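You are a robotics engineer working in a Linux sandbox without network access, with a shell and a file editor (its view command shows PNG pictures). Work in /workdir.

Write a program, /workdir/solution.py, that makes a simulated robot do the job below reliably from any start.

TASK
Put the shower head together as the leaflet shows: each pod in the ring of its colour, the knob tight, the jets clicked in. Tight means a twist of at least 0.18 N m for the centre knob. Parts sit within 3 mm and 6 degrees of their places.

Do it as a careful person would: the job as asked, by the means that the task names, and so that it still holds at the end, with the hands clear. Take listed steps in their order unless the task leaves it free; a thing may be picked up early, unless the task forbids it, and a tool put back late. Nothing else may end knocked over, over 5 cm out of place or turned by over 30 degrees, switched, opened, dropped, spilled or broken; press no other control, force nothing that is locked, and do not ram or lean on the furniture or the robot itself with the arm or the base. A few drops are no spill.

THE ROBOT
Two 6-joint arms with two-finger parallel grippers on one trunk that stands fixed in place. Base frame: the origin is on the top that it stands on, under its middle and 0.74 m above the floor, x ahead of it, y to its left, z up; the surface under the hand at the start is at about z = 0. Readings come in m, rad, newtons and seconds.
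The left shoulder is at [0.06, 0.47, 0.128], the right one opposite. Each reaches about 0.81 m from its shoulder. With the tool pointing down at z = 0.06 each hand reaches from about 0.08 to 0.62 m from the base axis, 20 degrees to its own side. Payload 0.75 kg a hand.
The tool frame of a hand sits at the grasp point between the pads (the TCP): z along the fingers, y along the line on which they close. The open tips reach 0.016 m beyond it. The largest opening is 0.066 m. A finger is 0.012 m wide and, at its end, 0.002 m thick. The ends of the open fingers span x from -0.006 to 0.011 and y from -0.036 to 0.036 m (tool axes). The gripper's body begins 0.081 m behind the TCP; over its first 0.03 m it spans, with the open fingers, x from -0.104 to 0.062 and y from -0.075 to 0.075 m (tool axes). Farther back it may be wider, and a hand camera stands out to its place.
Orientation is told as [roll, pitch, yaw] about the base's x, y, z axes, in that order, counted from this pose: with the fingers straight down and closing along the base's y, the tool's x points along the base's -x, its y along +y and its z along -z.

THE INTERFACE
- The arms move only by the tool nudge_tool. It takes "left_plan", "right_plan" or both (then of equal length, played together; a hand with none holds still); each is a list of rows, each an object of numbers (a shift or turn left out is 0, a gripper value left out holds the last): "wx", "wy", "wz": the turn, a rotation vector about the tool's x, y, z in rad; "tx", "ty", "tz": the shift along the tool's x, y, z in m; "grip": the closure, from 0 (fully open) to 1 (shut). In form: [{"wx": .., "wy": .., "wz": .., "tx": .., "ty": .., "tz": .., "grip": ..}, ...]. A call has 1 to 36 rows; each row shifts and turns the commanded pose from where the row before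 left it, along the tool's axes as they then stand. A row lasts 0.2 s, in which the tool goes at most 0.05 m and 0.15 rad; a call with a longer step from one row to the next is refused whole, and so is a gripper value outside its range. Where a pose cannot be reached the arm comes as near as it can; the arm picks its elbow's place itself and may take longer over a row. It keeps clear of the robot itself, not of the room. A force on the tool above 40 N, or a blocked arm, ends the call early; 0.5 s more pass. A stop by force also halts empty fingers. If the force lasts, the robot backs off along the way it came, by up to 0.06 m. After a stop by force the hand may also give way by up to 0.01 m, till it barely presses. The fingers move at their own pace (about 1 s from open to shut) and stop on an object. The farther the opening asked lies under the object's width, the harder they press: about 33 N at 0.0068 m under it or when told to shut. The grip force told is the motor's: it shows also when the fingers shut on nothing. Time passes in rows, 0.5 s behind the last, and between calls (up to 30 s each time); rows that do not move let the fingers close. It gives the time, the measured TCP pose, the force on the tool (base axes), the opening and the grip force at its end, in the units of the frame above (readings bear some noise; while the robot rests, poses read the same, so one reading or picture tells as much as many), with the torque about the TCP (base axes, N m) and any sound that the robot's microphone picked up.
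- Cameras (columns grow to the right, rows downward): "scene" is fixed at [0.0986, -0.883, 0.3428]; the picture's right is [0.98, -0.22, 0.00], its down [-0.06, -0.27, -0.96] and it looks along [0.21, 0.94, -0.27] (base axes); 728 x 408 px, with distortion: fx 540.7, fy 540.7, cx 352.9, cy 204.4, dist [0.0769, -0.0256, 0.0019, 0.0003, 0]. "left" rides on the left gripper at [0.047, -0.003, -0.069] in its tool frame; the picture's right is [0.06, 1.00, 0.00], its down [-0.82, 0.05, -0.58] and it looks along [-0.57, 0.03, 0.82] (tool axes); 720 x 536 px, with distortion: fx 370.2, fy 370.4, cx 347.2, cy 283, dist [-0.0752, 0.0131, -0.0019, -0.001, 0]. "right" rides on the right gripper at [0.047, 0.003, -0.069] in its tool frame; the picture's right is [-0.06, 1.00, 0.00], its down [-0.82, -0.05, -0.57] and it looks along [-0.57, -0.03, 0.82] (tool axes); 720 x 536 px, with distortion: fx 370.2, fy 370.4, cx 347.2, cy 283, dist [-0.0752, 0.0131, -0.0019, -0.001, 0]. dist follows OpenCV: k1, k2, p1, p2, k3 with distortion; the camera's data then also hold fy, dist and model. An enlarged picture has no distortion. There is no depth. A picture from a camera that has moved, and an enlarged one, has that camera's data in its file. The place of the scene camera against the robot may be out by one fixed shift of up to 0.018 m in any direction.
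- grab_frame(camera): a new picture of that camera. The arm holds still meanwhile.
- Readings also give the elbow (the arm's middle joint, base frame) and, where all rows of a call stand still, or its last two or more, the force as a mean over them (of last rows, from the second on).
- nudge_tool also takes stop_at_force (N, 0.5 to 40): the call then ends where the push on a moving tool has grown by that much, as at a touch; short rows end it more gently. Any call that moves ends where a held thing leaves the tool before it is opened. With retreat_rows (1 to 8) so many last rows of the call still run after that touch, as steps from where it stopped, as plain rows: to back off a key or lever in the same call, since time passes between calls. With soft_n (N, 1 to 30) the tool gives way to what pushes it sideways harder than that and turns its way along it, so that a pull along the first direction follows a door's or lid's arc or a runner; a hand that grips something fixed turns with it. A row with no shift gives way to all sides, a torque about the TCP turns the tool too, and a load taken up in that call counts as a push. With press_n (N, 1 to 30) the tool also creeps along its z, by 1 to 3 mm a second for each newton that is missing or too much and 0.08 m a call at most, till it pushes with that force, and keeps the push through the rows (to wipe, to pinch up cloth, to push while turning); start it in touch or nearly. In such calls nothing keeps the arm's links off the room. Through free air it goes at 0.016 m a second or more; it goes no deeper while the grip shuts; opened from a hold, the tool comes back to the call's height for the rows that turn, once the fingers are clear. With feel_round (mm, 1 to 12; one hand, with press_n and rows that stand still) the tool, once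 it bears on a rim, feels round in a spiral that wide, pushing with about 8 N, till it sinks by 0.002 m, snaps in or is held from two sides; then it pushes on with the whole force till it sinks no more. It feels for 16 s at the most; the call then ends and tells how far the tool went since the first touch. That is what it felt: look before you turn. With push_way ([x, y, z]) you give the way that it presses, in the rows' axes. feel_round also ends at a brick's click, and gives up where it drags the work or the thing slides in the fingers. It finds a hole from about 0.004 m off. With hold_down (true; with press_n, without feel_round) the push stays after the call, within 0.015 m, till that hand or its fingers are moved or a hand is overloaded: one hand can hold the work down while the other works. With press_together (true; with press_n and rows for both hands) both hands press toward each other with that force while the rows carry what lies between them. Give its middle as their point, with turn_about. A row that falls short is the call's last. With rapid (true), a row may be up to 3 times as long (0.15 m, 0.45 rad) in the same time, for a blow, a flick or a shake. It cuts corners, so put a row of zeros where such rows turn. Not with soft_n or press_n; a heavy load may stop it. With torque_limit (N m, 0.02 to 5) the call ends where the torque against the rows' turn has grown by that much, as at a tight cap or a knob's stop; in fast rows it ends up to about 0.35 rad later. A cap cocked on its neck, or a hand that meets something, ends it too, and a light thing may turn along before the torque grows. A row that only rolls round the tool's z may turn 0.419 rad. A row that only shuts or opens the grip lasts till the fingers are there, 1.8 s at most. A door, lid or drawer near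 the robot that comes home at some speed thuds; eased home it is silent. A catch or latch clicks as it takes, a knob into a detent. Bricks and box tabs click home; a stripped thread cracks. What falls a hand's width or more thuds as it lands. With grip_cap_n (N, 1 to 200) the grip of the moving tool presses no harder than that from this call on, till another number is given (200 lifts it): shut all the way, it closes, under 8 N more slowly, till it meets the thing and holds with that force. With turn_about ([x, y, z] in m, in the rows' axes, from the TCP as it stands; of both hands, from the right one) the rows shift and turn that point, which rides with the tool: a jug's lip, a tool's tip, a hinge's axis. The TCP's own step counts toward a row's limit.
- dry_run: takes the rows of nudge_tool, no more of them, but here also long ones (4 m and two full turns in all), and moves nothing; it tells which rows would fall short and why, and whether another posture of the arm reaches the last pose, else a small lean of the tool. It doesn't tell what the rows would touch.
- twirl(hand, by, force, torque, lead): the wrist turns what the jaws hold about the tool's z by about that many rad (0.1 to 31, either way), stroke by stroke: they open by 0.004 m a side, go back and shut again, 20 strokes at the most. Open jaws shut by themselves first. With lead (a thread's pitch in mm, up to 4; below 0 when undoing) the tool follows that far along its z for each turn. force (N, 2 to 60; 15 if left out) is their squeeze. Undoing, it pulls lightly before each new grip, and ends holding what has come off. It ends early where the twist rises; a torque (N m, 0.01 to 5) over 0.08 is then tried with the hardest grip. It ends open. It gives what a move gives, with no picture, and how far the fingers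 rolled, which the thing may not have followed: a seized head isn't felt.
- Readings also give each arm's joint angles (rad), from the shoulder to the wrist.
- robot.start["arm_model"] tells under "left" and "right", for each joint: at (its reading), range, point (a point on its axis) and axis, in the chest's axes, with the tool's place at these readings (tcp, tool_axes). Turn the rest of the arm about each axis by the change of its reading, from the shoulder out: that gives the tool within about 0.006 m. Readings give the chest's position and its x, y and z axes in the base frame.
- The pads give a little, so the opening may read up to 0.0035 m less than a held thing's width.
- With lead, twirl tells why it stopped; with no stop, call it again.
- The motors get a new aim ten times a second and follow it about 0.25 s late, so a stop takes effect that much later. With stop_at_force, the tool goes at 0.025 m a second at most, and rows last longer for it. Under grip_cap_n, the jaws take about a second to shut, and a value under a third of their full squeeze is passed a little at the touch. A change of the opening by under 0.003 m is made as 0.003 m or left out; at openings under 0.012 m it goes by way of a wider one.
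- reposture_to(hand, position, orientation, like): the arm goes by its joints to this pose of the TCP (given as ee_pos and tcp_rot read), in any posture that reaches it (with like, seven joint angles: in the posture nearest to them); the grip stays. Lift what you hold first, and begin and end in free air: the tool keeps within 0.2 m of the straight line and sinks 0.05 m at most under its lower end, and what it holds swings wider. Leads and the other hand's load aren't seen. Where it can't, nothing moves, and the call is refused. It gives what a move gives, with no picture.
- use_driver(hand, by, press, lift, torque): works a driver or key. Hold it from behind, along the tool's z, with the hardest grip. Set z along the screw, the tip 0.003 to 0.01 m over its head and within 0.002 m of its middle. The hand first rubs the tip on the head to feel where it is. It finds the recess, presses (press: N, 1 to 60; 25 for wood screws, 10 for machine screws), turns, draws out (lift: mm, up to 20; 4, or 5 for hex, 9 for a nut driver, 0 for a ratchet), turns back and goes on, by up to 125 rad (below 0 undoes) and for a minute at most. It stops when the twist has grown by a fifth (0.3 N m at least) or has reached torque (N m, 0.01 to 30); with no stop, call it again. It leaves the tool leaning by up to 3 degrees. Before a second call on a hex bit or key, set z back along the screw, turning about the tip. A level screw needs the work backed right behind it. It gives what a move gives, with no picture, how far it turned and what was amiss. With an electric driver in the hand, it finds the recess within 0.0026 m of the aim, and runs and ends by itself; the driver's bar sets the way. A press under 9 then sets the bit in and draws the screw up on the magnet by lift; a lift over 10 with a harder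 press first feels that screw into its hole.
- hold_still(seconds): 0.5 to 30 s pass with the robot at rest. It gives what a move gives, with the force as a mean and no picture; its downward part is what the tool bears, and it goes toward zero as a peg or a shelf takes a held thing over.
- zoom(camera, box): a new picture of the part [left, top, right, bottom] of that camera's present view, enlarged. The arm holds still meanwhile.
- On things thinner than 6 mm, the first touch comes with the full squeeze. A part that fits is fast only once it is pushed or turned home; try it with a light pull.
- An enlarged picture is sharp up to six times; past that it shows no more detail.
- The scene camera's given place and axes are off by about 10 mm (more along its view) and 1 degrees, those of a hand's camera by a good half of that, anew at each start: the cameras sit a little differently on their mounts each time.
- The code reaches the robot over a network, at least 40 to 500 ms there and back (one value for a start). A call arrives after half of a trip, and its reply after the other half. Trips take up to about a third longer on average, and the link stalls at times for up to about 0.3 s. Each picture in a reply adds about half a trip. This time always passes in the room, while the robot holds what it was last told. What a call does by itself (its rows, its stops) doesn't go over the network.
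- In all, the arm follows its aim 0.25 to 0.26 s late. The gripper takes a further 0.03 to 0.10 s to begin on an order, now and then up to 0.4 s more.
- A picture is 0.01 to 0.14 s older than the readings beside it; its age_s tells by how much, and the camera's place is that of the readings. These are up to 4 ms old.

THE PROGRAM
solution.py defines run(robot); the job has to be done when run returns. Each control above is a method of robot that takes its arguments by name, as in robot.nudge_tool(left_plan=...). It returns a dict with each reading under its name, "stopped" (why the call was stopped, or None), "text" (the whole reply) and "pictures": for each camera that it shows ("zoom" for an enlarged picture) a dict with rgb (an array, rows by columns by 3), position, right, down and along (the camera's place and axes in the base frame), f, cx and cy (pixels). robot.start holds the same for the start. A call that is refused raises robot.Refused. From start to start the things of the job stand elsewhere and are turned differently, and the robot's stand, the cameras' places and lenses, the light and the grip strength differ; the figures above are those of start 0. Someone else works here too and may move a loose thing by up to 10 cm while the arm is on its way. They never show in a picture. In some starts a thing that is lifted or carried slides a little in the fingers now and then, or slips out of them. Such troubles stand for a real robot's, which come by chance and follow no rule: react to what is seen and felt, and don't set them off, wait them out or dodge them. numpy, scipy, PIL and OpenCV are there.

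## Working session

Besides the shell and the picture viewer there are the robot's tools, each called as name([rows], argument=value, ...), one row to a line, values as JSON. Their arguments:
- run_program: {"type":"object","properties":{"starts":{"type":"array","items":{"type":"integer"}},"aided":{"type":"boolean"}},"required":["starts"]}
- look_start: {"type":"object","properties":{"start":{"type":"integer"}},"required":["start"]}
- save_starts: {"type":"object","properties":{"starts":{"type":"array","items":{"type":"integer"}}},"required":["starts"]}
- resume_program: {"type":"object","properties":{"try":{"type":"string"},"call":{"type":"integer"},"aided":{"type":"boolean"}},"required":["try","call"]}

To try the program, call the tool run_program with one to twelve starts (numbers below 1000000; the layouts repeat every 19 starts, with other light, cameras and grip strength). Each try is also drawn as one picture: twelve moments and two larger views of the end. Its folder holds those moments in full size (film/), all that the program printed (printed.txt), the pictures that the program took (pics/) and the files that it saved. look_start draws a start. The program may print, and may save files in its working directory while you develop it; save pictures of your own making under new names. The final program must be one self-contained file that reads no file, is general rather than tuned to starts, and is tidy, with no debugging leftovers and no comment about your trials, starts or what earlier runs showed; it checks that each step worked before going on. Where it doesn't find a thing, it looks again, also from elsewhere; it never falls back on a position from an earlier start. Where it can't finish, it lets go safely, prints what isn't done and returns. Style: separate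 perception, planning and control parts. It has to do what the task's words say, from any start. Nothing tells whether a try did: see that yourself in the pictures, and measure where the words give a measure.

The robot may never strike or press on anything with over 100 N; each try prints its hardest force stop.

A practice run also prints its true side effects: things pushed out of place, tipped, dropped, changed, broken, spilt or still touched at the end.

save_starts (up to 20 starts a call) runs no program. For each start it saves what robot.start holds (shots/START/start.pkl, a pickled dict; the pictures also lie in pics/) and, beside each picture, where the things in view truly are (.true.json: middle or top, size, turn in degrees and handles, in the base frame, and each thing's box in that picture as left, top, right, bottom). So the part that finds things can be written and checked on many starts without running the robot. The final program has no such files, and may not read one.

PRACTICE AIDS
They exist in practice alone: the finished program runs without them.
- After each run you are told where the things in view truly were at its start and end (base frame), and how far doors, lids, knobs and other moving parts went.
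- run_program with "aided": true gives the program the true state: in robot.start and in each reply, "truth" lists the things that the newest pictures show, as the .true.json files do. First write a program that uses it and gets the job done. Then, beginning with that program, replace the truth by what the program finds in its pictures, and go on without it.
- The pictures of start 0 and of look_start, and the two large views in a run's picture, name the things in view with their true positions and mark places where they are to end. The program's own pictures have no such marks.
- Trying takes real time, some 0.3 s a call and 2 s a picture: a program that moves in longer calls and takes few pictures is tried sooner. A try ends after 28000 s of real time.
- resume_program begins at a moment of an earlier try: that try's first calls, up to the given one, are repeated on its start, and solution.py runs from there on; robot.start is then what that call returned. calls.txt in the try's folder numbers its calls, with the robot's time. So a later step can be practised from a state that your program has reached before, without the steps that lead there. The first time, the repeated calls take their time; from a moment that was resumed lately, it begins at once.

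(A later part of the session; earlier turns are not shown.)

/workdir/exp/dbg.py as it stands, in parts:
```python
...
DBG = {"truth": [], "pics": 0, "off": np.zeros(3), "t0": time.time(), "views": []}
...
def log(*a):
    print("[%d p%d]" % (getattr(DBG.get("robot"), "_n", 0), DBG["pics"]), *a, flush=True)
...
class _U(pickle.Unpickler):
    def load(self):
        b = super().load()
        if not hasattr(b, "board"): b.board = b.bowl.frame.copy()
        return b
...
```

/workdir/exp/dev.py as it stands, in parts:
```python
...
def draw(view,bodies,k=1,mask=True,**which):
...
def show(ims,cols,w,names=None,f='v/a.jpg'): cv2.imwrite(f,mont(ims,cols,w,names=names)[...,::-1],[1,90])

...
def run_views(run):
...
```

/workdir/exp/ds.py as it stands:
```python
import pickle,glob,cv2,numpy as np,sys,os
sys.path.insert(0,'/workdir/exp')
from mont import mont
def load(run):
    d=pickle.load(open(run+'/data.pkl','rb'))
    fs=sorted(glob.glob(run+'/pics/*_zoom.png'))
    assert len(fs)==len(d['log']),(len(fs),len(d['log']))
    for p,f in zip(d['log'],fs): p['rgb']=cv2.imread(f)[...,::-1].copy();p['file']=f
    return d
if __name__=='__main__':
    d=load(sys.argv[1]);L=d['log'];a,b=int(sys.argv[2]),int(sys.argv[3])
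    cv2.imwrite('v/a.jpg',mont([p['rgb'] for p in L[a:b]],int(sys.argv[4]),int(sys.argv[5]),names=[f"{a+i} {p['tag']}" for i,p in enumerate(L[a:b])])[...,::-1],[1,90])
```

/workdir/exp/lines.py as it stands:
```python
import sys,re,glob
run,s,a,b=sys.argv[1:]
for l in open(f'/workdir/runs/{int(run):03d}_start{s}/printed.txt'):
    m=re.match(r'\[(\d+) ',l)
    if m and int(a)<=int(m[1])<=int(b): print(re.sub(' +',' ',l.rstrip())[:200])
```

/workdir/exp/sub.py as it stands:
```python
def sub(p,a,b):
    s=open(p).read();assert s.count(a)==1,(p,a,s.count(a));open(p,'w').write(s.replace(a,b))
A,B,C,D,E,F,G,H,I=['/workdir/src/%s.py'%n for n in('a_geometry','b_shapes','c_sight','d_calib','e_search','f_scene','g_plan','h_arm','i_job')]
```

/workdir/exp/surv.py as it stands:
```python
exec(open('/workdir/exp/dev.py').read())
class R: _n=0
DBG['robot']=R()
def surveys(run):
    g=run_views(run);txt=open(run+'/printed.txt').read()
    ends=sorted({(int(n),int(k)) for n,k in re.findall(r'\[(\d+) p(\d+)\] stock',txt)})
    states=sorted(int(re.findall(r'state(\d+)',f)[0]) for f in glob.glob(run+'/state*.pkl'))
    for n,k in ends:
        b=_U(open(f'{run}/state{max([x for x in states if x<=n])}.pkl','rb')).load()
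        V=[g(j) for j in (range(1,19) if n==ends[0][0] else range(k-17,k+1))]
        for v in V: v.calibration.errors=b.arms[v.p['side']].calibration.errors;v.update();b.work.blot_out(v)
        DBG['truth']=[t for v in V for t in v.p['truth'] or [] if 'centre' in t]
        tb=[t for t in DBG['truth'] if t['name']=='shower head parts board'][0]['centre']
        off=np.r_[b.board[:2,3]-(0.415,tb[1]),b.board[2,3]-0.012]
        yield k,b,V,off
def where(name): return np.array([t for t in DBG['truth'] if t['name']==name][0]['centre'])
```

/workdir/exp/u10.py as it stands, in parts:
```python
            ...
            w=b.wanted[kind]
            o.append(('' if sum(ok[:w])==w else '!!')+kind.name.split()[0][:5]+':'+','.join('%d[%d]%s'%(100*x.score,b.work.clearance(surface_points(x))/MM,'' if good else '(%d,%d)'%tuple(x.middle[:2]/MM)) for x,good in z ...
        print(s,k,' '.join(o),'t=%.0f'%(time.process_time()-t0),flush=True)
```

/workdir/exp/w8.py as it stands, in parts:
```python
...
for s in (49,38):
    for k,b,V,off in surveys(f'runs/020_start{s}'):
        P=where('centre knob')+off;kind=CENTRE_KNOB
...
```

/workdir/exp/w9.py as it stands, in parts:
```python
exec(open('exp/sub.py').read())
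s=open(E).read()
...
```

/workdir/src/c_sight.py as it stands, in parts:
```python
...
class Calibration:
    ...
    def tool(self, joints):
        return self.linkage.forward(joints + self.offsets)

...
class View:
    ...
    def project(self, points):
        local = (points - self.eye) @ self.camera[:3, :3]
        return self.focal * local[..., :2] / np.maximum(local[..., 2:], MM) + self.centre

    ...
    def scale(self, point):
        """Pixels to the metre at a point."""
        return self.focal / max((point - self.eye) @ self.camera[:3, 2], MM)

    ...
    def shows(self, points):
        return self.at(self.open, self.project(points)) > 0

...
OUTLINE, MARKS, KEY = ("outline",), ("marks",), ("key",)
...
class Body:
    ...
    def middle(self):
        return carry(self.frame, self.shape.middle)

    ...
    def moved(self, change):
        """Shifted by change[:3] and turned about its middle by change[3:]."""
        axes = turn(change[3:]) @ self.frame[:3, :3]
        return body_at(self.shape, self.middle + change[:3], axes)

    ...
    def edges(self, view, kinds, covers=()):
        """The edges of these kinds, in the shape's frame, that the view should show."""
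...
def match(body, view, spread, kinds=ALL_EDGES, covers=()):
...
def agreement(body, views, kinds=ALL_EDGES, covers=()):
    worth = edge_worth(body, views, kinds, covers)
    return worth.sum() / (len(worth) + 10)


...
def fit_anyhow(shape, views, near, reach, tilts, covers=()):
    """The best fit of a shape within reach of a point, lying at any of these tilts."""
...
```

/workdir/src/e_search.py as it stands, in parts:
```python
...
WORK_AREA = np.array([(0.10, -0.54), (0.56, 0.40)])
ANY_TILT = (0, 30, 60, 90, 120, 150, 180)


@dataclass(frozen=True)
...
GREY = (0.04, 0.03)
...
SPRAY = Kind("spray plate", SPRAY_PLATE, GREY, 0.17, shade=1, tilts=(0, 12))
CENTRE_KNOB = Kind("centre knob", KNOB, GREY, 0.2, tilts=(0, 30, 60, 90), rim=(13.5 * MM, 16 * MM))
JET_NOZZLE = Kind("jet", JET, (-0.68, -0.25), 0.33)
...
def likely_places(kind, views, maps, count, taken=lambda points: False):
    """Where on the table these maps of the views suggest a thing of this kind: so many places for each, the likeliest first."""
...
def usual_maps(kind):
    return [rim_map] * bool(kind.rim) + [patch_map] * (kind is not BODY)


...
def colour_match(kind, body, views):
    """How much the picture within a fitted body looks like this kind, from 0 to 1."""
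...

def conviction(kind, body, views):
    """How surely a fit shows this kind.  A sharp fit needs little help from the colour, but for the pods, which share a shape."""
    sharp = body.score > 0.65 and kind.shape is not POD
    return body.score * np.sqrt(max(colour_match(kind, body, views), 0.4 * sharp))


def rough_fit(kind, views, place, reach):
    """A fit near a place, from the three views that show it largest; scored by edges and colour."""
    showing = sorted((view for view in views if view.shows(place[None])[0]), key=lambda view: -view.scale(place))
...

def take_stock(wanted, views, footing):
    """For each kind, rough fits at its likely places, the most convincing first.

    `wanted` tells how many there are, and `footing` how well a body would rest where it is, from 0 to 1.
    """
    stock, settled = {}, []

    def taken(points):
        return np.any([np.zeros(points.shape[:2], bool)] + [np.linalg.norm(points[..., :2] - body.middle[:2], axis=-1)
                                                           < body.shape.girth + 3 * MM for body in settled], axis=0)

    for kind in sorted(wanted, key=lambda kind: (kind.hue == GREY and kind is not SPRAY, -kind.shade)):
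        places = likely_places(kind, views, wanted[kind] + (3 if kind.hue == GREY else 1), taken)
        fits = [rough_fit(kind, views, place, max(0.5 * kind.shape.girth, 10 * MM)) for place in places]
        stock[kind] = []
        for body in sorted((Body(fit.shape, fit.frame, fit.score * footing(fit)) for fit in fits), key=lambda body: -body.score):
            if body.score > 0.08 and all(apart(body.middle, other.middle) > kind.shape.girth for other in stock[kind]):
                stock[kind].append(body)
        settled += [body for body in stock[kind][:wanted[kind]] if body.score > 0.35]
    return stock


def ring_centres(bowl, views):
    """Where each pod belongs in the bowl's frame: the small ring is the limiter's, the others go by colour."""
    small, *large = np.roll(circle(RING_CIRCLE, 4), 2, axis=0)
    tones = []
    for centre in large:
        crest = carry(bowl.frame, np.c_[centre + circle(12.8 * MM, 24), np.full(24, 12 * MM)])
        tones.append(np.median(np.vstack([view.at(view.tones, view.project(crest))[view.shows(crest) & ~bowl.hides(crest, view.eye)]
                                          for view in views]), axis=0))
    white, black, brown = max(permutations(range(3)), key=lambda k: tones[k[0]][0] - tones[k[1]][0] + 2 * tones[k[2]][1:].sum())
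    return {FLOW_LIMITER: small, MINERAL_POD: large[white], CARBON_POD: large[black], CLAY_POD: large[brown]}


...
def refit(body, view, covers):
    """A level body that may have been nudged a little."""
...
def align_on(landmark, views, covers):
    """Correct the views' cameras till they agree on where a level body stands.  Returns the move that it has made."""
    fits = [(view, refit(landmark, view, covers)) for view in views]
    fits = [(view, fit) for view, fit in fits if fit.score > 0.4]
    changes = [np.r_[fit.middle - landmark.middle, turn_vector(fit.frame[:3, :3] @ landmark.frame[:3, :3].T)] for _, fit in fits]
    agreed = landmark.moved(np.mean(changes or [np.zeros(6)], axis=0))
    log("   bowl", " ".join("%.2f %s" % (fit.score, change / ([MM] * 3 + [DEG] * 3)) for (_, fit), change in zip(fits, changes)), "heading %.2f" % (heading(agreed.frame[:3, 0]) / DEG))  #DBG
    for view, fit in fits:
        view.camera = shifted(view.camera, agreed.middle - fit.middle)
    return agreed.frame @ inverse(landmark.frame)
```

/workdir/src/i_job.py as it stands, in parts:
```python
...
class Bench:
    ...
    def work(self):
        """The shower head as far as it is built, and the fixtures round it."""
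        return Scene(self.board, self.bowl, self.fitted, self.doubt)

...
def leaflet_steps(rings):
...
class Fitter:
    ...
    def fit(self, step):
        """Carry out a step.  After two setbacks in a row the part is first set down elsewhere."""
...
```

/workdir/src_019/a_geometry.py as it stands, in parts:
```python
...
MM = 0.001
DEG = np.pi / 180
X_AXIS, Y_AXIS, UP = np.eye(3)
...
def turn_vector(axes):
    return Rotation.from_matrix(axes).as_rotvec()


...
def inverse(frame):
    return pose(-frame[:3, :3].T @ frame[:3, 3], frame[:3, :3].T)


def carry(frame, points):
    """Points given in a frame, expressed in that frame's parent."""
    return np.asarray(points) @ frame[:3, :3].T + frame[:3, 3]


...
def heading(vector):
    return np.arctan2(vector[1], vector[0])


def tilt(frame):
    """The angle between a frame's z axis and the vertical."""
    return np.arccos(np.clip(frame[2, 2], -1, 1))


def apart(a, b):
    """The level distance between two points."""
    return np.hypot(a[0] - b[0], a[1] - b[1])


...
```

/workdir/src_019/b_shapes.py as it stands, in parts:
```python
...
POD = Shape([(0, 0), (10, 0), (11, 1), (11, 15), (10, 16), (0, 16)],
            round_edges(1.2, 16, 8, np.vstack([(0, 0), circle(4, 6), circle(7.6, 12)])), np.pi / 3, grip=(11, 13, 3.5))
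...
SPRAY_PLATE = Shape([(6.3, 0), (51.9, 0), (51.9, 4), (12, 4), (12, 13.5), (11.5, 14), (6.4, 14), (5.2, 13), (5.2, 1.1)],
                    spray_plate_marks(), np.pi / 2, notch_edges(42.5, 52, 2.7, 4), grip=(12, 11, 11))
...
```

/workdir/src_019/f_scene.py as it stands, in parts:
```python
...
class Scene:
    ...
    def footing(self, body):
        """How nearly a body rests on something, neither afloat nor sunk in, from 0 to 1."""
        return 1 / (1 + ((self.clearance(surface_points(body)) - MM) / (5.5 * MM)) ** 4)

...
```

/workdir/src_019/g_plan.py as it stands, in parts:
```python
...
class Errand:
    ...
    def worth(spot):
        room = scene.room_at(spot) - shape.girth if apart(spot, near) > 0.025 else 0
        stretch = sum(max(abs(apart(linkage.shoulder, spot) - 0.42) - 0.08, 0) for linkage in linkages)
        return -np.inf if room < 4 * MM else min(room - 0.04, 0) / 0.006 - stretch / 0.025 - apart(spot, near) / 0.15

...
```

```bash
cd /workdir && cat > exp/w10.py <<'E'
exec(open('exp/sub.py').read())
s=open(E).read()
a=s.index('def take_stock');b=s.index('def ring_centres')
s=s[:a]+'''def candidates(kind, count, views, taken, footing):
    """Rough fits at a kind's likely places, the most convincing first.  If fewer than `count` convince, more places are tried."""
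    reach, fits = np.clip(kind.shape.girth, 10 * MM, 25 * MM), []
    for maps, spare, farther in ((usual_maps(kind), 3 if kind.hue == GREY else 1, 0), ([patch_map, clutter_map], 9, 6 * MM)):
        fits += [rough_fit(kind, views, place, reach + farther) for place in likely_places(kind, views, maps, count + spare, taken)]
        found = []
        for body in sorted((replace(fit, score=fit.score * footing(fit)) for fit in fits), key=lambda body: -body.score):
            if body.score > 0.1 and all(apart(body.middle, other.middle) > kind.shape.girth for other in found):
                found.append(body)
        if sum(body.score > CONVINCING for body in found) >= count:
            break
    return found[:count + 4]


def take_stock(wanted, views, footing):
    """For each kind, rough fits at its likely places, the most convincing first.

    `wanted` tells how many there are, and `footing` how well a body would rest where it is, from 0 to 1.
    The kinds that are easiest to tell go first, and their places are then left out.
    """
    stock, settled = {}, []

    def taken(points):
        return np.any([np.zeros(points.shape[:2], bool)] + [np.linalg.norm(points[..., :2] - body.middle[:2], axis=-1)
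                                                           < body.shape.girth + 3 * MM for body in settled], axis=0)

    for kind in sorted(wanted, key=lambda kind: (kind is CENTRE_KNOB, kind.hue == GREY and kind is not SPRAY, -kind.shade)):
        stock[kind] = candidates(kind, wanted[kind], views, taken, footing)
        settled += [body for body in stock[kind][:wanted[kind]] if body.score > CONVINCING]
    return stock


'''+s[b:]
open(E,'w').write(s)
sub(E,"ANY_TILT = (0, 30, 60, 90, 120, 150, 180)\n","ANY_TILT = (0, 30, 60, 90, 120, 150, 180)\nCONVINCING = 0.36\n")
sub(E,'''    """How surely a fit shows this kind.  A sharp fit needs little help from the colour, but for the pods, which share a shape."""
    sharp = body.score > 0.65 and kind.shape is not POD
    return body.score * np.sqrt(max(colour_match(kind, body, views), 0.4 * sharp))
''','''    """How surely a fit shows this kind.

    The colour counts for little in the knob, which mirrors what is round it, and in a sharp fit of a shape that no other kind has.
    """
    by_edges = kind is CENTRE_KNOB or body.score > 0.65 and kind.shape is not POD
    return body.score * np.sqrt(max(colour_match(kind, body, views), 0.6 * by_edges))
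''')
E
python exp/w10.py; sed -i 's/ok=\[any(apart(t\[.centre.\],x.middle)<0.02 for t in ts) for x in bodies\]/ok=[any(apart(t["centre"],x.middle)<0.022 for t in ts) for x in bodies]/; s/if good or x.score>.25/if good or x.score>.17/' exp/u10.py; (python exp/u10.py 20 49 38 52 > /tmp/a.txt &  python exp/u10.py 20 41 39 43 47 56 > /tmp/b.txt; wait); cat /tmp/a.txt /tmp/b.txt
```

```text
49 44 spray:52[0] flow:61[0] brown:43[0] chann:62[-1] rotor:41[0] jet:60[0],57[-1],57[-1],56[-1] white:43[0],36[0](495,157) black:65[0] !!centr:33[0](209,239),32[0](497,-227),26[-2],20[-2](266,-348),17[0](264,360) t=40
49 130 jet:62[0],62[0],55[-1],50[-1] !!centr:46[0](485,49),41[0](498,-223),27[-2],24[2](145,-397),22[-4](499,94) t=22
49 153 jet:63[0],62[-1],53[-1],52[0] !!centr:33[0](490,156),30[-1](209,224),25[-2],20[-2](266,-342),19[-1](198,393) t=20
49 173 jet:62[0],61[-1],56[-1],55[-1] centr:39[0],19[0](265,361),19[-2](266,-349),17[0](144,-399) t=21
38 44 spray:60[0] flow:73[0] brown:73[0] chann:72[0] rotor:53[0] jet:66[0],52[0],44[-2],42[-2] white:62[-1],30[2](535,-382) black:61[-2] centr:52[0] t=29
38 141 jet:66[0],65[-1],62[0],45[-2] centr:54[0],25[0](218,233) t=9
52 44 spray:61[0] flow:70[0] brown:53[0] chann:70[0] rotor:46[0] jet:59[0],45[0],40[0],20[-3] white:62[0],30[0](499,-283) black:58[0] centr:44[-1] t=50
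52 67 spray:57[0] flow:69[0] brown:56[-1] chann:69[0] rotor:45[0] jet:64[0],41[0],37[0],19[-4] white:55[0],29[0](496,-285),29[-2](531,108) black:62[0] centr:33[-3],30[-2](267,-261),25[-2](266,-399) t=63
41 44 spray:67[0] flow:58[0] brown:65[0] chann:72[-1] rotor:37[-1] jet:68[0],67[0],54[0],37[0] white:58[0] black:63[0] centr:44[0],30[-1](213,289) t=28
39 44 spray:67[-1] flow:59[-1] brown:56[0] chann:66[0] rotor:44[0] jet:67[0],59[0],56[-2],51[-2] white:59[0] black:71[0] centr:44[-1] t=28
43 44 spray:56[0] flow:67[0] brown:55[0] chann:64[0] rotor:46[0] jet:68[0],63[0],48[0],46[0] white:58[0] black:64[0] centr:55[0] t=29
47 44 spray:70[0] flow:65[0] brown:68[0] chann:57[0] rotor:40[0] jet:73[0],72[0],71[1],44[0] white:53[0],28[0](499,73) black:52[0],34[2](440,-356) centr:56[0] t=31
56 44 spray:59[0] flow:64[0] brown:53[1] chann:66[0] rotor:54[1] jet:65[0],54[0],47[0],43[-1] white:52[0],18[-3](548,-349) black:72[0],38[-1](153,-431) centr:63[0],26[1](240,176),17[3](377,-194) t=31
```

```bash
cd /workdir && cat > exp/w11.py <<'E'
exec(open('/workdir/exp/surv.py').read())
ims=[];names=[]
for k,b,V,off in surveys('runs/020_start49'):
    if k not in(130,): continue
    for f in candidates(CENTRE_KNOB,1,V,lambda p:False,b.work.footing)[:4]:
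        sh=sorted((v for v in V if v.shows(f.middle[None])[0]),key=lambda v:-v.scale(f.middle))[:3]
        print(f.middle/MM,f.score,tilt(f.frame)/DEG,len(sh))
        for v in (sh*3)[:3]:
            u,w=(v.project(f.middle)*2).astype(int);im=np.pad(draw(v,[f],2),((130,130),(130,130),(0,0)))[w:w+260,u:u+260];ims.append(im);names.append('%d,%d'%tuple(f.middle[:2]/MM))
show(ims,6,260,names)
E
python exp/w11.py
```

```text
[485.22  49.44  29.94] 0.46311351224044567 42.16110407166965 3
[ 498.8  -223.25   18.9 ] 0.4173861513626705 41.21740730733064 3
[ 302.6  -400.92   21.44] 0.2743472277105403 59.990258590335095 3
[ 145.83 -397.73   26.98] 0.2450594119843525 57.82128839322318 1
```

View /workdir/v/a.jpg

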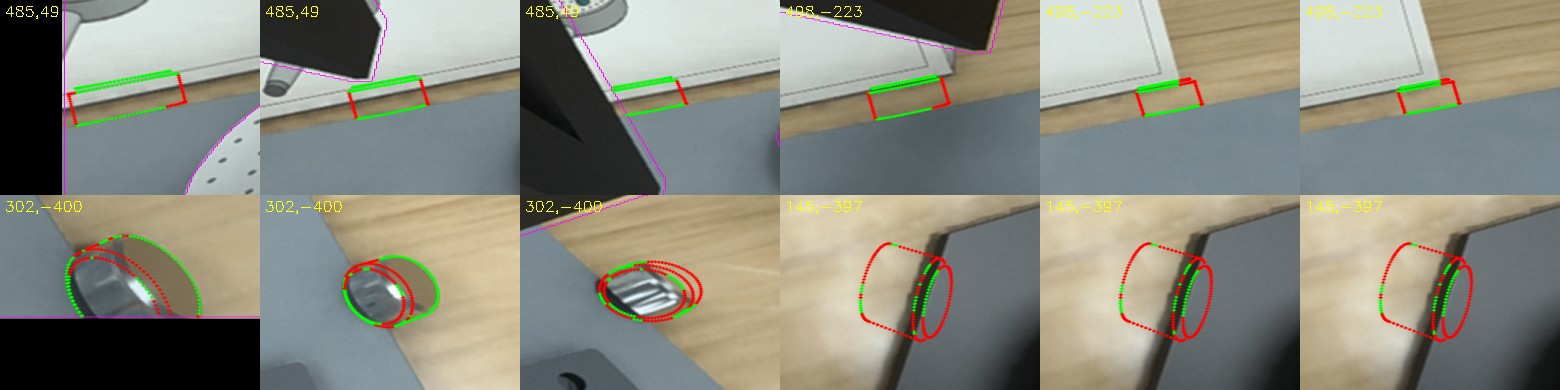

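```bash
cd /workdir && cat > exp/w12.py <<'E'
exec(open('exp/sub.py').read())
sub(E,'''def conviction(kind, body, views):''','''def roundness(body, views):
    """How far the edges that bear a fit out run every way, from 0 (parallel lines) to 1."""
    matches = [match(body, view, 0.3 * MM) for view in views]
    bias = sum(abs(found.worth @ np.exp(2j * heading(found.normals.T))) for found in matches)
    return min(2.5 * (1 - (bias + 1) / (sum(found.worth.sum() for found in matches) + 1)), 1)


def conviction(kind, body, views):''')
sub(E,"    return body.score * np.sqrt(max(colour","    return body.score * roundness(body, views) * np.sqrt(max(colour")
sub(E,"tilts=(0, 30, 60, 90), rim=(13.5","tilts=(0, 20, 40, 65, 90), rim=(13.5")
E
python exp/w12.py; (python exp/u10.py 20 49 52 > /tmp/a.txt &  python exp/u10.py 19 31 33 35 > /tmp/b.txt; wait); cat /tmp/a.txt /tmp/b.txt
```

```text
49 44 spray:52[0] flow:61[0] brown:43[0] chann:62[-1] rotor:41[0] jet:60[0],57[-1],57[-1],56[-1] white:43[0] black:65[0] centr:40[-1] t=33
49 130 jet:62[0],62[0],55[-1],50[-1] centr:40[0] t=25
49 153 jet:63[0],62[-1],53[-1],52[0] centr:40[0],18[0](263,362) t=23
49 173 jet:62[0],61[-1],56[-1],55[-1] centr:39[0],19[-2](266,-349) t=23
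52 44 spray:61[0] flow:70[0] brown:53[0] chann:70[0] rotor:46[0] jet:59[0],45[0],40[0],20[-3] white:62[0] black:58[0] centr:44[-1] t=52
52 67 spray:57[0] flow:69[0] brown:56[-1] chann:69[0] rotor:45[0] jet:64[0],41[0],37[0],19[-4] white:55[0],29[-2](531,108) black:62[0] centr:33[-3],20[-2](266,-399),18[-2](267,-261) t=62
31 44 spray:76[-1] flow:71[0] brown:50[-1] chann:61[-1] rotor:34[0] jet:69[-1],68[-2],67[0],49[-2] white:47[0] black:55[-1] centr:40[-1] t=43
31 121 spray:77[0] rotor:56[0] jet:61[0],60[-2],57[-2],46[-2] centr:44[-1] t=14
33 44 spray:70[0] flow:72[0] brown:50[0] chann:67[0] rotor:53[0] jet:58[0],48[0],45[0],31[-2] white:60[0] black:53[0] centr:49[-1] t=50
33 67 spray:72[0] flow:69[0] brown:57[-1] chann:70[0] rotor:50[-1] jet:66[0],45[0],42[0],26[-3] white:63[0],30[0](528,107) black:67[0] centr:45[-2] t=52
33 156 !!spray: jet:62[0],55[0],47[0],29[-3] centr:50[-1] t=38
33 177 !!spray: jet:63[0],47[0],45[0],32[-3] centr:51[-1] t=39
33 195 !!spray: jet:66[0],47[0],44[0],25[-4] centr:45[-2] t=39
35 44 spray:68[0] flow:55[0] brown:59[0] chann:66[0] rotor:48[0] jet:63[0],58[-2],55[0],44[0] white:64[0] black:58[0] centr:59[0] t=28
35 79 spray:75[-1] brown:48[0] chann:62[0] rotor:45[0] jet:74[0],71[0],65[0],58[-2] white:67[0] black:47[0] centr:59[0] t=27
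```

```bash
cd /workdir; cat > exp/w13.py <<'E'
exec(open('/workdir/exp/dev.py').read())
class R: _n=0
DBG['robot']=R()
def state(run,n):
    states=sorted(int(re.findall(r'state(\d+)',f)[0]) for f in glob.glob(run+'/state*.pkl'))
    return _U(open(f'{run}/state{max([x for x in states if x<=n])}.pkl','rb')).load()
ims=[];names=[]
for s,n,ks in ((38,392,(108,109,112,113)),(43,399,(109,110,111,112))):
    run=f'runs/020_start{s}';g=run_views(run);b=state(run,n)
    for k in ks:
        v=g(k);f=refit(b.bowl,v,b.fitted) if s==38 else b.bowl
        print(s,k,heading(f.frame[:3,0])/DEG,len(f.edges(v,KEY,b.fitted)),len(f.edges(v,MARKS,b.fitted)))
        u,w=(v.project(carry(f.frame,(0.044,0,0.036)))*3).astype(int)
        im=draw(v,[f] if s==38 else [],3,covers=b.fitted)
        ims.append(np.pad(im,((195,195),(195,195),(0,0)))[w:w+390,u:u+390]);names.append('%d p%d'%(s,k))
show(ims,4,390,names)
E
python exp/w13.py; python exp/lines.py 20 43 430 446 | cut -c1-170
```

```text
38 108 -0.41475235479570405 40 0
38 109 -3.81796531971436 40 0
38 112 -0.7203316370165291 40 0
38 113 -0.315260009340136 38 0
43 109 -0.7350919995158758 40 0
43 110 -0.7350919995158758 40 0
43 111 -0.7350919995158758 39 0
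43 112 -0.7350919995158758 38 0
[430 p118] pushed [-0.39 -0.29 2.99] [1.7, 2.3, 16.8]
[431 p118] rocked [-0.37 -0.19 2.58] [0.0, -0.1, 15.8]
[432 p118] rocked [-0.28 -0.27 2.39] [1.3, 2.5, 14.1]
[434 p119] in hand 0.79 [ 1.25 -0.17 16.44] -> [ 0.67 -0.28 15.43] axis [ 0.8 -0.24 -57.29] -> [ 3.51 1.03 -57.18]
[436 p120] in hand 0.77 [ 0.67 -0.28 15.43] -> [ 0.66 -0.28 15.4 ] axis [ 3.51 1.03 -57.18] -> [ 3.51 1.01 -57.18]
[438 p120] line_up [0.89 1.45 2.1 ] yaw -0.07 elbow 0.67
[439 p120] line_up [ 0.96 0.46 -1.2 ] yaw 0.32 elbow 0.69
[440 p120] line_up [ 0.05 -0.4 -0.4 ] yaw 0.12 elbow 0.69
[441 p121] in hand 0.81 [ 0.66 -0.28 15.4 ] -> [ 0.66 -0.25 15.4 ] axis [ 3.51 1.01 -57.18] -> [ 3.54 0.91 -57.18]
[442 p121] sunk [ 0.18 -0.24 9.5 ] [0.9, 1.3, 1.8]
[443 p121] sunk [ 0.5 -0.13 1.2 ] [-0.4, 0.6, 1.7]
[444 p121] pushed [-0.1 -0.13 0.3 ] [1.6, 1.9, 11.9]
```

View /workdir/v/a.jpg

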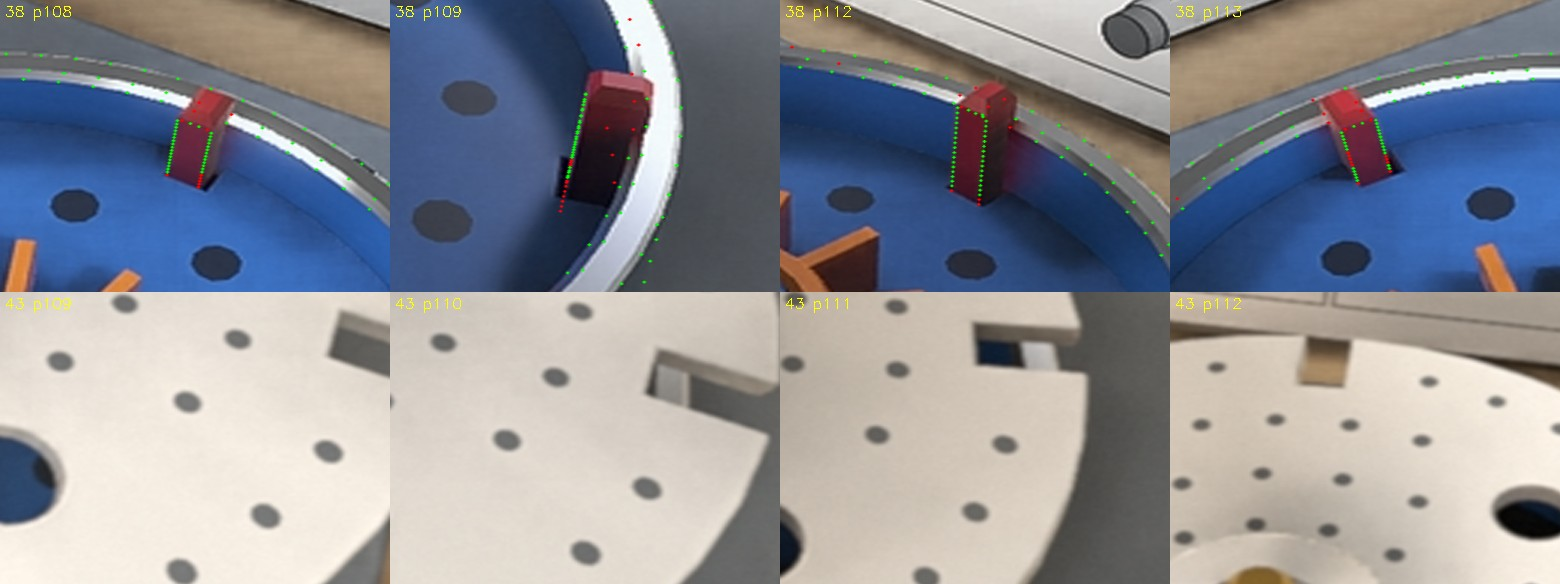

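```bash
cd /workdir && cat >> exp/dev.py <<'E'
class _R: _n=0
def state(run,n):
    DBG['robot']=_R()
    states=sorted(int(re.findall(r'state(\d+)',f)[0]) for f in glob.glob(run+'/state*.pkl'))
    return _U(open(f'{run}/state{max([x for x in states if x<=n])}.pkl','rb')).load()
E
cat > exp/w14.py <<'E'
exec(open('/workdir/exp/dev.py').read())
run='runs/020_start43';g=run_views(run);b=state(run,399)
seat=leaflet_steps(b.rings)[6].seat(b.bowl).body
print('bowl tilt',turn_vector(b.bowl.frame[:3,:3])/DEG)
ims=[]
for ks,h in (((110,),17),((111,112),3),((113,114,115),3),((118,),17),((121,),17),((122,123),0)):
    V=[g(k) for k in ks]
    f=fit_anyhow(SPRAY_PLATE,V,seat.middle+UP*h*MM,0.01,(0,))
    l=inverse(seat.frame)@f.frame
    print(ks,'%.2f'%f.score,l[:3,3]/MM,turn_vector(l[:3,:3])/DEG, 'tool y',V[0].tool[:3,1])
    ims+=[v.rgb for v in V]
show(ims,3,520)
E
python exp/w14.py
```

```text
bowl tilt [ 0.03  0.01 -0.74]
(110,) 0.84 [-0.09 -0.5  16.88] [0.06 0.19 0.46] tool y [-0.88 -0.48  0.  ]
(111, 112) 0.79 [ 0.15 -0.58  3.28] [-0.3  -3.59  7.03] tool y [-0.95 -0.3  -0.  ]
(113, 114, 115) 0.72 [ 0.15 -0.56  3.17] [-0.27 -3.53  7.06] tool y [-0.05  1.   -0.  ]
(118,) 0.82 [-1.32 -0.41 14.66] [ 0.5  -0.7   1.35] tool y [-0.49  0.87 -0.  ]
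(121,) 0.81 [-0.25 -0.42 16.65] [ 0.07 -0.14  0.29] tool y [-0.37  0.93  0.02]
(122, 123) 0.76 [-0.22 -0.4   0.16] [-0.   -0.04  0.17] tool y [-0.31  0.95 -0.  ]
```

View /workdir/v/a.jpg

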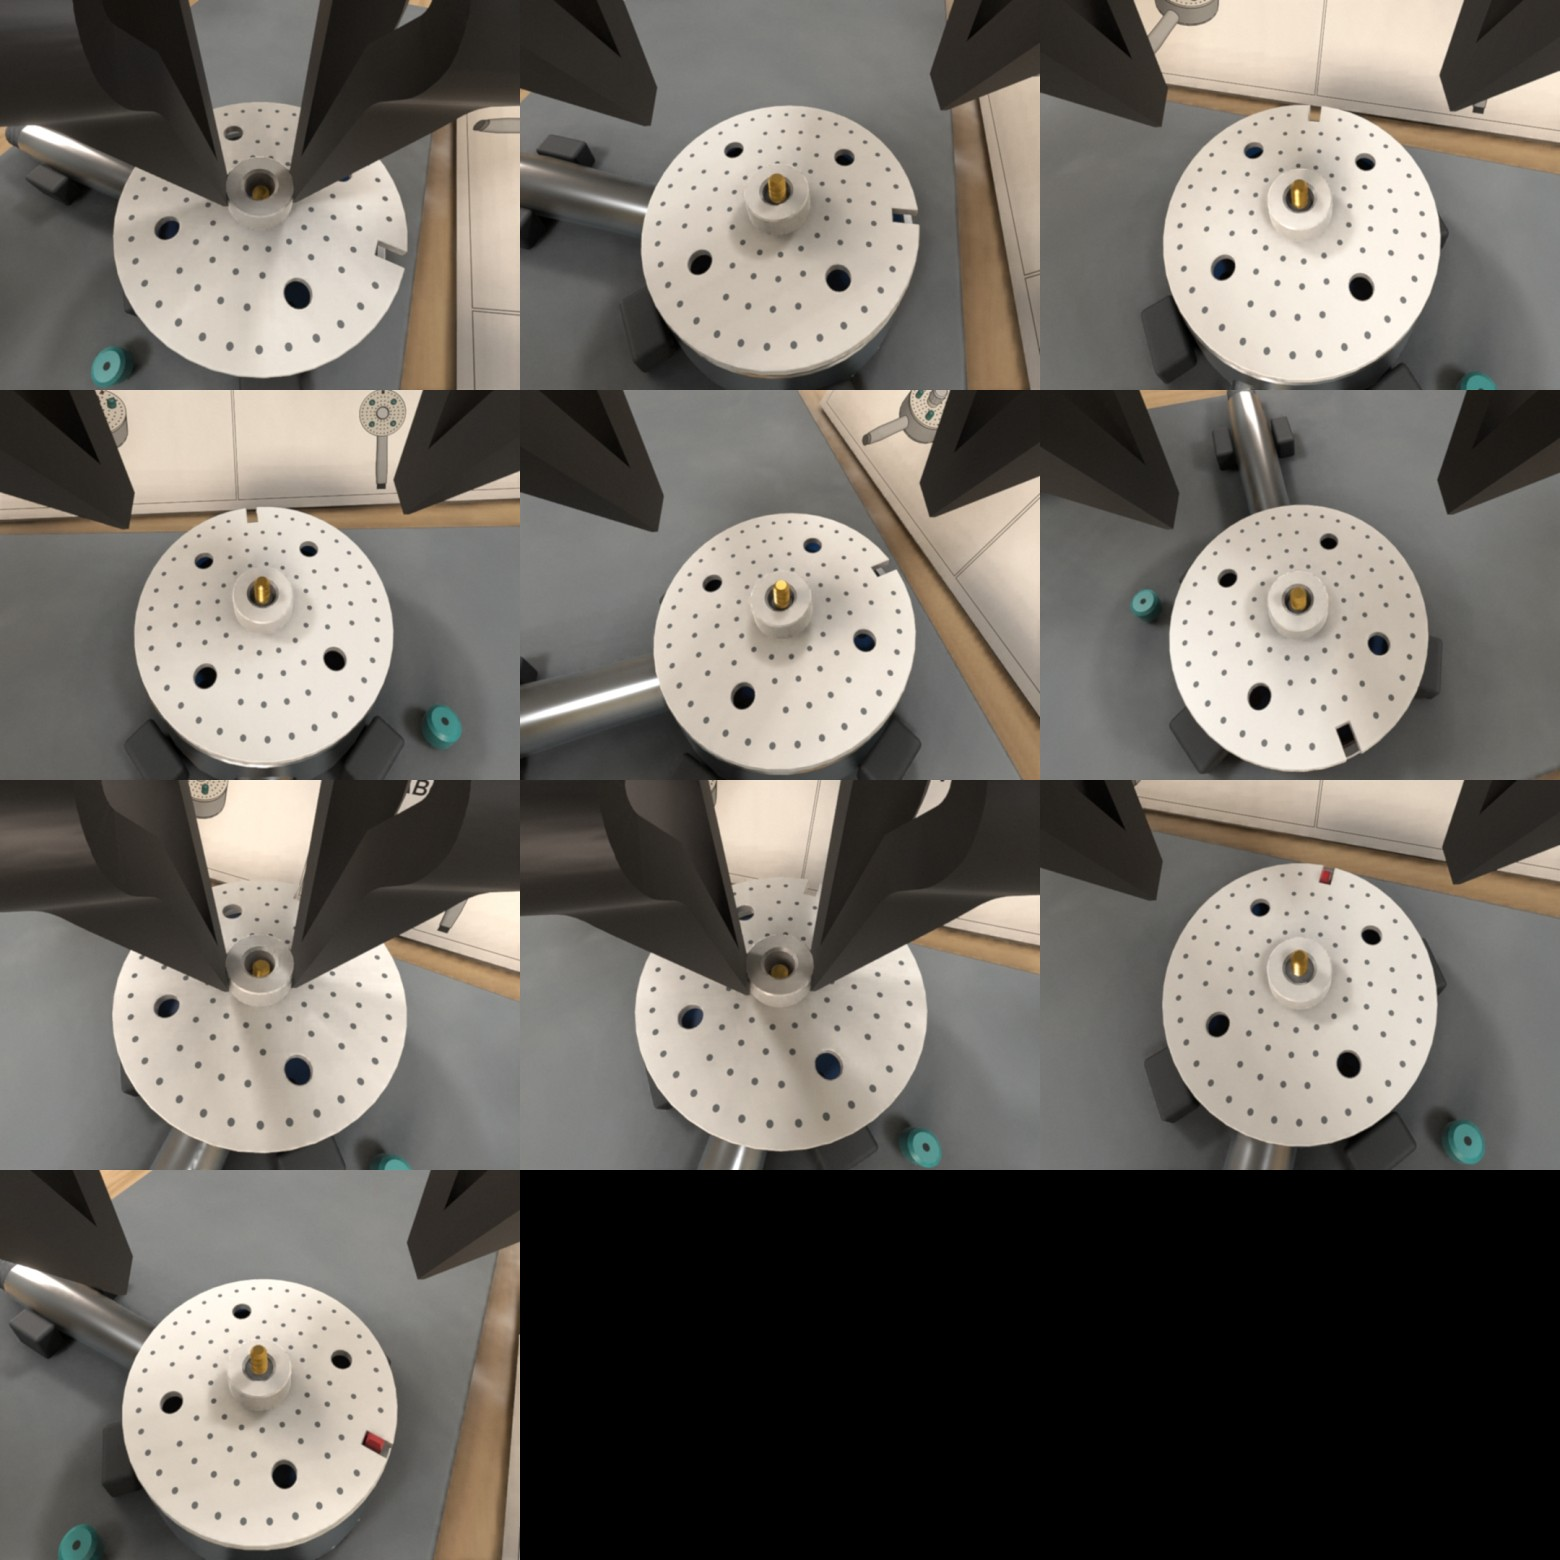

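```bash
cd /workdir && cat > exp/w15.py <<'E'
exec(open('exp/sub.py').read())
s=open(E).read()
a=s.index('    changes = [np.r_[fit.middle');b=s.index('    for view, fit in fits:\n        view.camera')
s=s[:a]+'''    shift = np.mean([fit.middle - landmark.middle for _, fit in fits] or [np.zeros(3)], axis=0)
    turns = [np.zeros(3)] + [turn_vector(fit.frame[:3, :3] @ landmark.frame[:3, :3].T) for _, fit in fits]
    sureness = np.array([0.45] + [agreement(fit, [view], MARKS + KEY, covers) for view, fit in fits])
    agreed = landmark.moved(np.r_[shift, np.average(turns, axis=0, weights=sureness**8)])
    log("   bowl", np.array([fit.score for _, fit in fits]), shift / MM, np.array(turns)[1:, 2] / DEG, sureness[1:], "heading %.2f" % (heading(agreed.frame[:3, 0]) / DEG))  #DBG
'''+s[b:]
open(E,'w').write(s)
E
python exp/w15.py; (python exp/u11.py 20 38 > /tmp/a.txt &  python exp/u11.py 20 49 > /tmp/b.txt; wait); cat /tmp/a.txt /tmp/b.txt | cut -c1-200
```

```text
38 56  bowl [0.76 0.74] [-0.2 -0.46 -0.14] [-0.22 -0.34] [0.81 0.71] heading -0.49 flow limiter 0.76 off seat [-0.02 0.12 0.11] 0.48 || old 0.76 [-0.02 0.11 0.11] 0.48 z 0.026
38 63  bowl [0.75 0.71] [0.03 0.23 0.18] [0.02 0.07] [0.79 0.77] heading -0.48 white pod 0.72 off seat [0.54 0.27 0.13] 0.31 || old 0.72 [0.54 0.27 0.13] 0.31 z 0.026
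38 71  bowl [0.76 0.74] [-0.16 -0.46 -0.12] [-0.18 -0.13] [0.78 0.76] heading -0.64 black pod 0.80 off seat [-0.26 -0.56 0.14] 0.19 || old 0.80 [-0.26 -0.56 0.14] 0.19 z 0.026
38 83  bowl [0.75 0.72] [ 0.08 0.09] [-0.09 -0.1 ] [0.72 0.66] heading -0.72 brown pod 0.81 off seat [-0.31 -0.06 0.15] 0.83 || old 0.81 [-0.31 -0.06 0.15] 0.83 z 0.026
38 97  bowl [0.78 0.74] [ 1.61 1.15 -0.09] [0.15 0.17] [0.65 0.69] heading -0.57 channel plate 0.83 off seat [0.11 0.35 0.51] 0.20 || old 0.83 [0.11 0.35 0.51] 0.20 z 0.042
38 109  bowl [0.76 0.75] [ -0.41 -0.08] [ 0.16 -3.21] [0.61 0.49] heading -0.91 rotor 0.45 off seat [ 0.61 -1.25 1.64] 6.58 FAIL || old 0.45 [ 0.63 -1.24 1.63] 6.58 z 0.044
38 113  bowl [0.78 0.78] [-0.03 -0.17 -0.13] [-0.14 0.28] [0.67 0.48] heading -0.68 rotor 0.63 off seat [ 0.24 -0.44 0.37] 0.10 || old 0.63 [ 0.24 -0.44 0.37] 0.11 z 0.044
38 121  bowl [0.45 0.58] [-0.8 -1.12 -0.12] [-0.66 -2.02] [0. 0.16] heading -0.49 spray plate 0.85 off seat [ 0.06 -0.21 0.26] 0.28 || old 0.85 [ 0.06 -0.21 0.26] 0.28 z 0.058
38 148  bowl [0.86 0.81] [-0.17 0.3 0.11] [ 0.03 -0.01] [0.88 0.81] heading 0.10 centre knob 0.73 off seat [0.18 0.09 5.9 ] 0.50 || old 0.73 [0.18 0.09 5.9 ] 0.50 z 0.079
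38 150  bowl [0.91 0.92] [-0.53 -0.88 0.09] [-0.77 -0.85] [0.93 0.94] heading -0.72 centre knob 0.69 off seat [ 0.13 0.36 -0.07] 0.33 || old 0.69 [ 0.13 0.36 -0.07] 0.33 z 0.073
38 157  bowl [0.9 0.9] [0.3 0.04 0.07] [ 0.03 -0.02] [0.91 0.91] heading -0.71 jet 0.79 off seat [-0.13 -0.34 1.55] 0.32 || old 0.79 [-0.13 -0.34 1.55] 0.32 z 0.06
38 159  bowl [0.93 0.9 ] [-0.27 -0.05 -0.23] [ 0.04 -0.01] [0.93 0.91] heading -0.70 jet 0.75 off seat [0.05 0.03 0.24] 0.25 || old 0.75 [0.05 0.03 0.24] 0.26 z 0.059
38 166  bowl [0.92 0.9 ] [ 0.49 0.46 -0.04] [ 0.13 -0.01] [0.92 0.91] heading -0.63 jet 0.76 off seat [0.11 0.13 1.56] 0.39 || old 0.76 [0.11 0.13 1.56] 0.39 z 0.06
38 168  bowl [0.94 0.89] [-0.3 0.4 0.15] [ 0.1 -0.03] [0.94 0.91] heading -0.60 jet 0.77 off seat [ 0.11 -0.08 0.27] 0.44 || old 0.77 [ 0.11 -0.08 0.27] 0.44 z 0.059
38 175  bowl [0.94 0.89] [ 0.07 -0.73 -0.18] [-0.02 -0.06] [0.95 0.91] heading -0.64 jet 0.80 off seat [0.01 0.06 1.24] 1.29 || old 0.80 [0.01 0.06 1.25] 1.29 z 0.06
38 177  bowl [0.94 0.88] [-0.16 0.33 0.04] [ -0.13] [0.95 0.91] heading -0.69 jet 0.79 off seat [0.13 0.35 0.08] 1.57 || old 0.79 [0.13 0.34 0.08] 1.55 z 0.059
38 184  bowl [0.95 0.84] [ 0.28 -0.73 0.05] [ 0.08 -0.03] [0.95 0.85] heading -0.66 jet 0.78 off seat [0.11 0.32 1.23] 0.38 || old 0.78 [0.12 0.33 1.23] 0.38 z 0.06
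38 186  bowl [0.95 0.89] [-0.15 0.36 -0.08] [0.1 0.05] [0.95 0.91] heading -0.60 jet 0.72 off seat [-0.03 0.1 0.13] 0.56 || old 0.72 [-0.03 0.11 0.13] 0.56 z 0.059
49 51  bowl [0.74 0.71] [-0.06 -0.4 0.06] [-0.26 -0.39] [0.76 0.72] heading 0.26 flow limiter 0.69 off seat [ 0.13 -0.24 -0.14] 0.94 || old 0.69 [ 0.12 -0.24 -0.14] 0.93 z 0.026
49 60  bowl [0.74 0.7 ] [ 0.43 0.08 -0.13] [0.28 0.17] [0.73 0.69] heading 0.48 white pod 0.76 off seat [-0.09 0.19 0.08] 1.05 || old 0.76 [-0.09 0.2 0.07] 1.04 z 0.026
49 72  bowl [0.74 0.73] [ 0.2 -0.21 0.09] [-0.3 -0.01] [0.75 0.75] heading 0.31 black pod 0.80 off seat [0.16 0.43 0.2 ] 0.41 || old 0.80 [0.16 0.43 0.2 ] 0.41 z 0.026
49 81  bowl [0.69 0.7 ] [-0.4 -0.29 0.13] [-0.21 -0.25] [0.59 0.64] heading 0.09 brown pod 0.79 off seat [0.3 0.07 0.16] 0.34 || old 0.79 [0.3 0.07 0.16] 0.35 z 0.026
49 95  bowl [0.7 0.79] [ 0.03 0.19 -0.4 ] [ 0.25 -0.59] [0.47 0.68] heading -0.45 channel plate 0.82 off seat [0.18 0.36 0.49] 0.26 || old 0.82 [0.18 0.36 0.49] 0.26 z 0.042
49 102  bowl [0.76 0.7 ] [0.06 0.17 0.1 ] [ 0.05 -2.67] [0.6 0.39] heading -0.11 rotor 0.59 off seat [0.64 0.68 0.35] 0.28 || old 0.59 [0.63 0.7 0.35] 0.29 z 0.044
49 110  bowl [0.55 0.57] [-0.14 -0.42 -0.12] [-0.27 0.65] [0.24 0.28] heading -1.38 spray plate 0.86 off seat [0.26 0.02 0.34] 0.11 || old 0.86 [0.26 0.01 0.34] 0.11 z 0.058
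```

```bash
cd /workdir && grep -h SETBACK runs/01[5-9]*/printed.txt runs/02*/printed.txt | sed 's/.*SETBACK//' | sort | uniq -c; grep -h ">>" runs/01[7-9]*/printed.txt runs/02*/printed.txt | sed 's/.*>>//' | sed 's/[0-9.]\+/N/g' | cut -c1-150 | sort | uniq -c | sort -rn | head -20; cat > exp/w16.py <<'E'
import re,glob,numpy as np
for f in sorted(glob.glob('runs/01[789]_start*/printed.txt')+glob.glob('runs/02*_start*/printed.txt')):
    o=[]
    for l in open(f):
        m=re.search(r'p(\d+)\]\s+in hand (\S+) \[(.*?)\] -> \[(.*?)\] axis \[(.*?)\] -> \[(.*?)\]',l)
        if m:
            a,b,c,d=(np.array(m[i].split(),float) for i in (3,4,5,6))
            if np.linalg.norm(a-b)>2.6 or np.linalg.norm(c-d)>9 or float(m[2])<0.6: o.append('p%s:%s %.1fmm %.0fd'%(m[1],m[2],np.linalg.norm(a-b),np.linalg.norm(c-d)))
    if o: print(f[5:17],o[:8])
E
python exp/w16.py
```

```text
      3  bearings the pictures for the calibration do not agree
      2  it cannot be set down the way that it is held
      3  it does not sit right in the fingers
      1  it does not sit still in the fingers
     26  it is no longer where it was
      1  it is not fast
      7  it is not seen in its seat
      3  it is nowhere to be seen
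      4  it would not go down
      1  no way to take hold of it
      1  stopped in row 1 (right hand): the force on the tool passed its limit at 54 N (the readings are from after the stop); the commanded pose is now the measured one
      1  stopped in row 3 (right hand): the held thing left the tool; the commanded pose is now the measured one
      2  the fingers met something
      1  the right arm stopped: stopped in row 2 (right hand): the force on the tool passed its limit at 46 N (the readings are from after the stop); the commanded pose is now the measured one
      1  the right arm stopped: stopped in row 2 (right hand): the force on the tool passed its limit at 53 N (the readings are from after the stop); the commanded pose is now the measured one
      1  the right arm stopped: stopped in row 4 (right hand): the force on the tool passed its limit at 41 N (the readings are from after the stop); the commanded pose is now the measured one
      1  the right arm stopped: stopped in row 4 (right hand): the force on the tool passed its limit at 46 N (the readings are from after the stop); the commanded pose is now the measured one
      1  the right arm stopped: stopped in row 6 (right hand): the held thing left the tool; the commanded pose is now the measured one
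      1  the right arm stopped: stopped in row 8 (right hand): the force on the tool passed its limit at 42 N (the readings are from after the stop); the commanded pose is now the measured one
    100  ['heard: snap']
     24  ['stopped in row N (right hand): the torque grew by the amount asked; the commanded pose is now the measured one']
      4  ['stopped in row N (right hand): the force on the tool passed its limit at N N (the readings are from after the stop); the commanded pose is now the 
      1  ['stopped in row N (right hand): the held thing left the tool; the commanded pose is now the measured one']
017_start1/p ['p68:0.80 4.1mm 5d', 'p79:0.54 1.4mm 2d', 'p80:0.42 1.4mm 1d', 'p87:0.59 0.3mm 0d']
017_start11/ ['p55:0.90 3.1mm 1d']
017_start3/p ['p62:0.56 0.8mm 1d', 'p64:0.57 0.5mm 0d', 'p75:0.86 5.6mm 0d', 'p172:0.84 3.3mm 10d']
017_start5/p ['p56:0.52 0.6mm 1d', 'p63:0.51 0.1mm 0d']
017_start9/p ['p49:0.54 1.1mm 1d', 'p50:0.51 7.3mm 5d', 'p51:0.85 8.2mm 5d', 'p53:0.53 5.1mm 1d', 'p66:0.44 1.8mm 2d', 'p96:0.49 0.8mm 1d']
018_start12/ ['p79:0.40 0.4mm 0d', 'p94:0.58 1.0mm 1d']
018_start13/ ['p55:0.84 3.6mm 1d', 'p56:0.51 0.1mm 1d']
018_start15/ ['p61:0.40 1.0mm 1d', 'p70:0.89 2.8mm 0d', 'p76:0.53 0.7mm 1d']
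018_start17/ ['p66:0.41 4.4mm 4d', 'p78:0.55 0.0mm 0d']
018_start2/p ['p59:0.54 0.6mm 0d', 'p71:0.50 0.1mm 0d', 'p91:0.85 2.9mm 1d']
018_start8/p ['p49:0.53 0.9mm 0d', 'p68:0.53 0.1mm 0d']
019_start25/ ['p51:0.53 1.2mm 0d', 'p72:0.53 0.8mm 0d', 'p103:0.51 0.2mm 0d']
019_start26/ ['p73:0.55 2.2mm 3d']
019_start31/ ['p58:0.55 0.2mm 0d']
019_start35/ ['p84:0.53 0.0mm 0d', 'p93:0.33 2.5mm 4d']
019_start36/ ['p66:0.56 0.5mm 0d']
020_start39/ ['p82:0.38 5.6mm 2d', 'p144:0.78 2.8mm 3d']
020_start41/ ['p73:0.45 3.5mm 3d']
020_start43/ ['p56:0.57 0.3mm 0d', 'p65:0.58 0.3mm 0d']
020_start49/ ['p49:0.36 3.0mm 1d', 'p70:0.35 0.1mm 1d']
020_start52/ ['p91:0.57 0.2mm 1d', 'p112:0.59 0.1mm 0d']
020_start56/ ['p56:0.57 0.1mm 0d', 'p68:0.45 0.3mm 1d']
```

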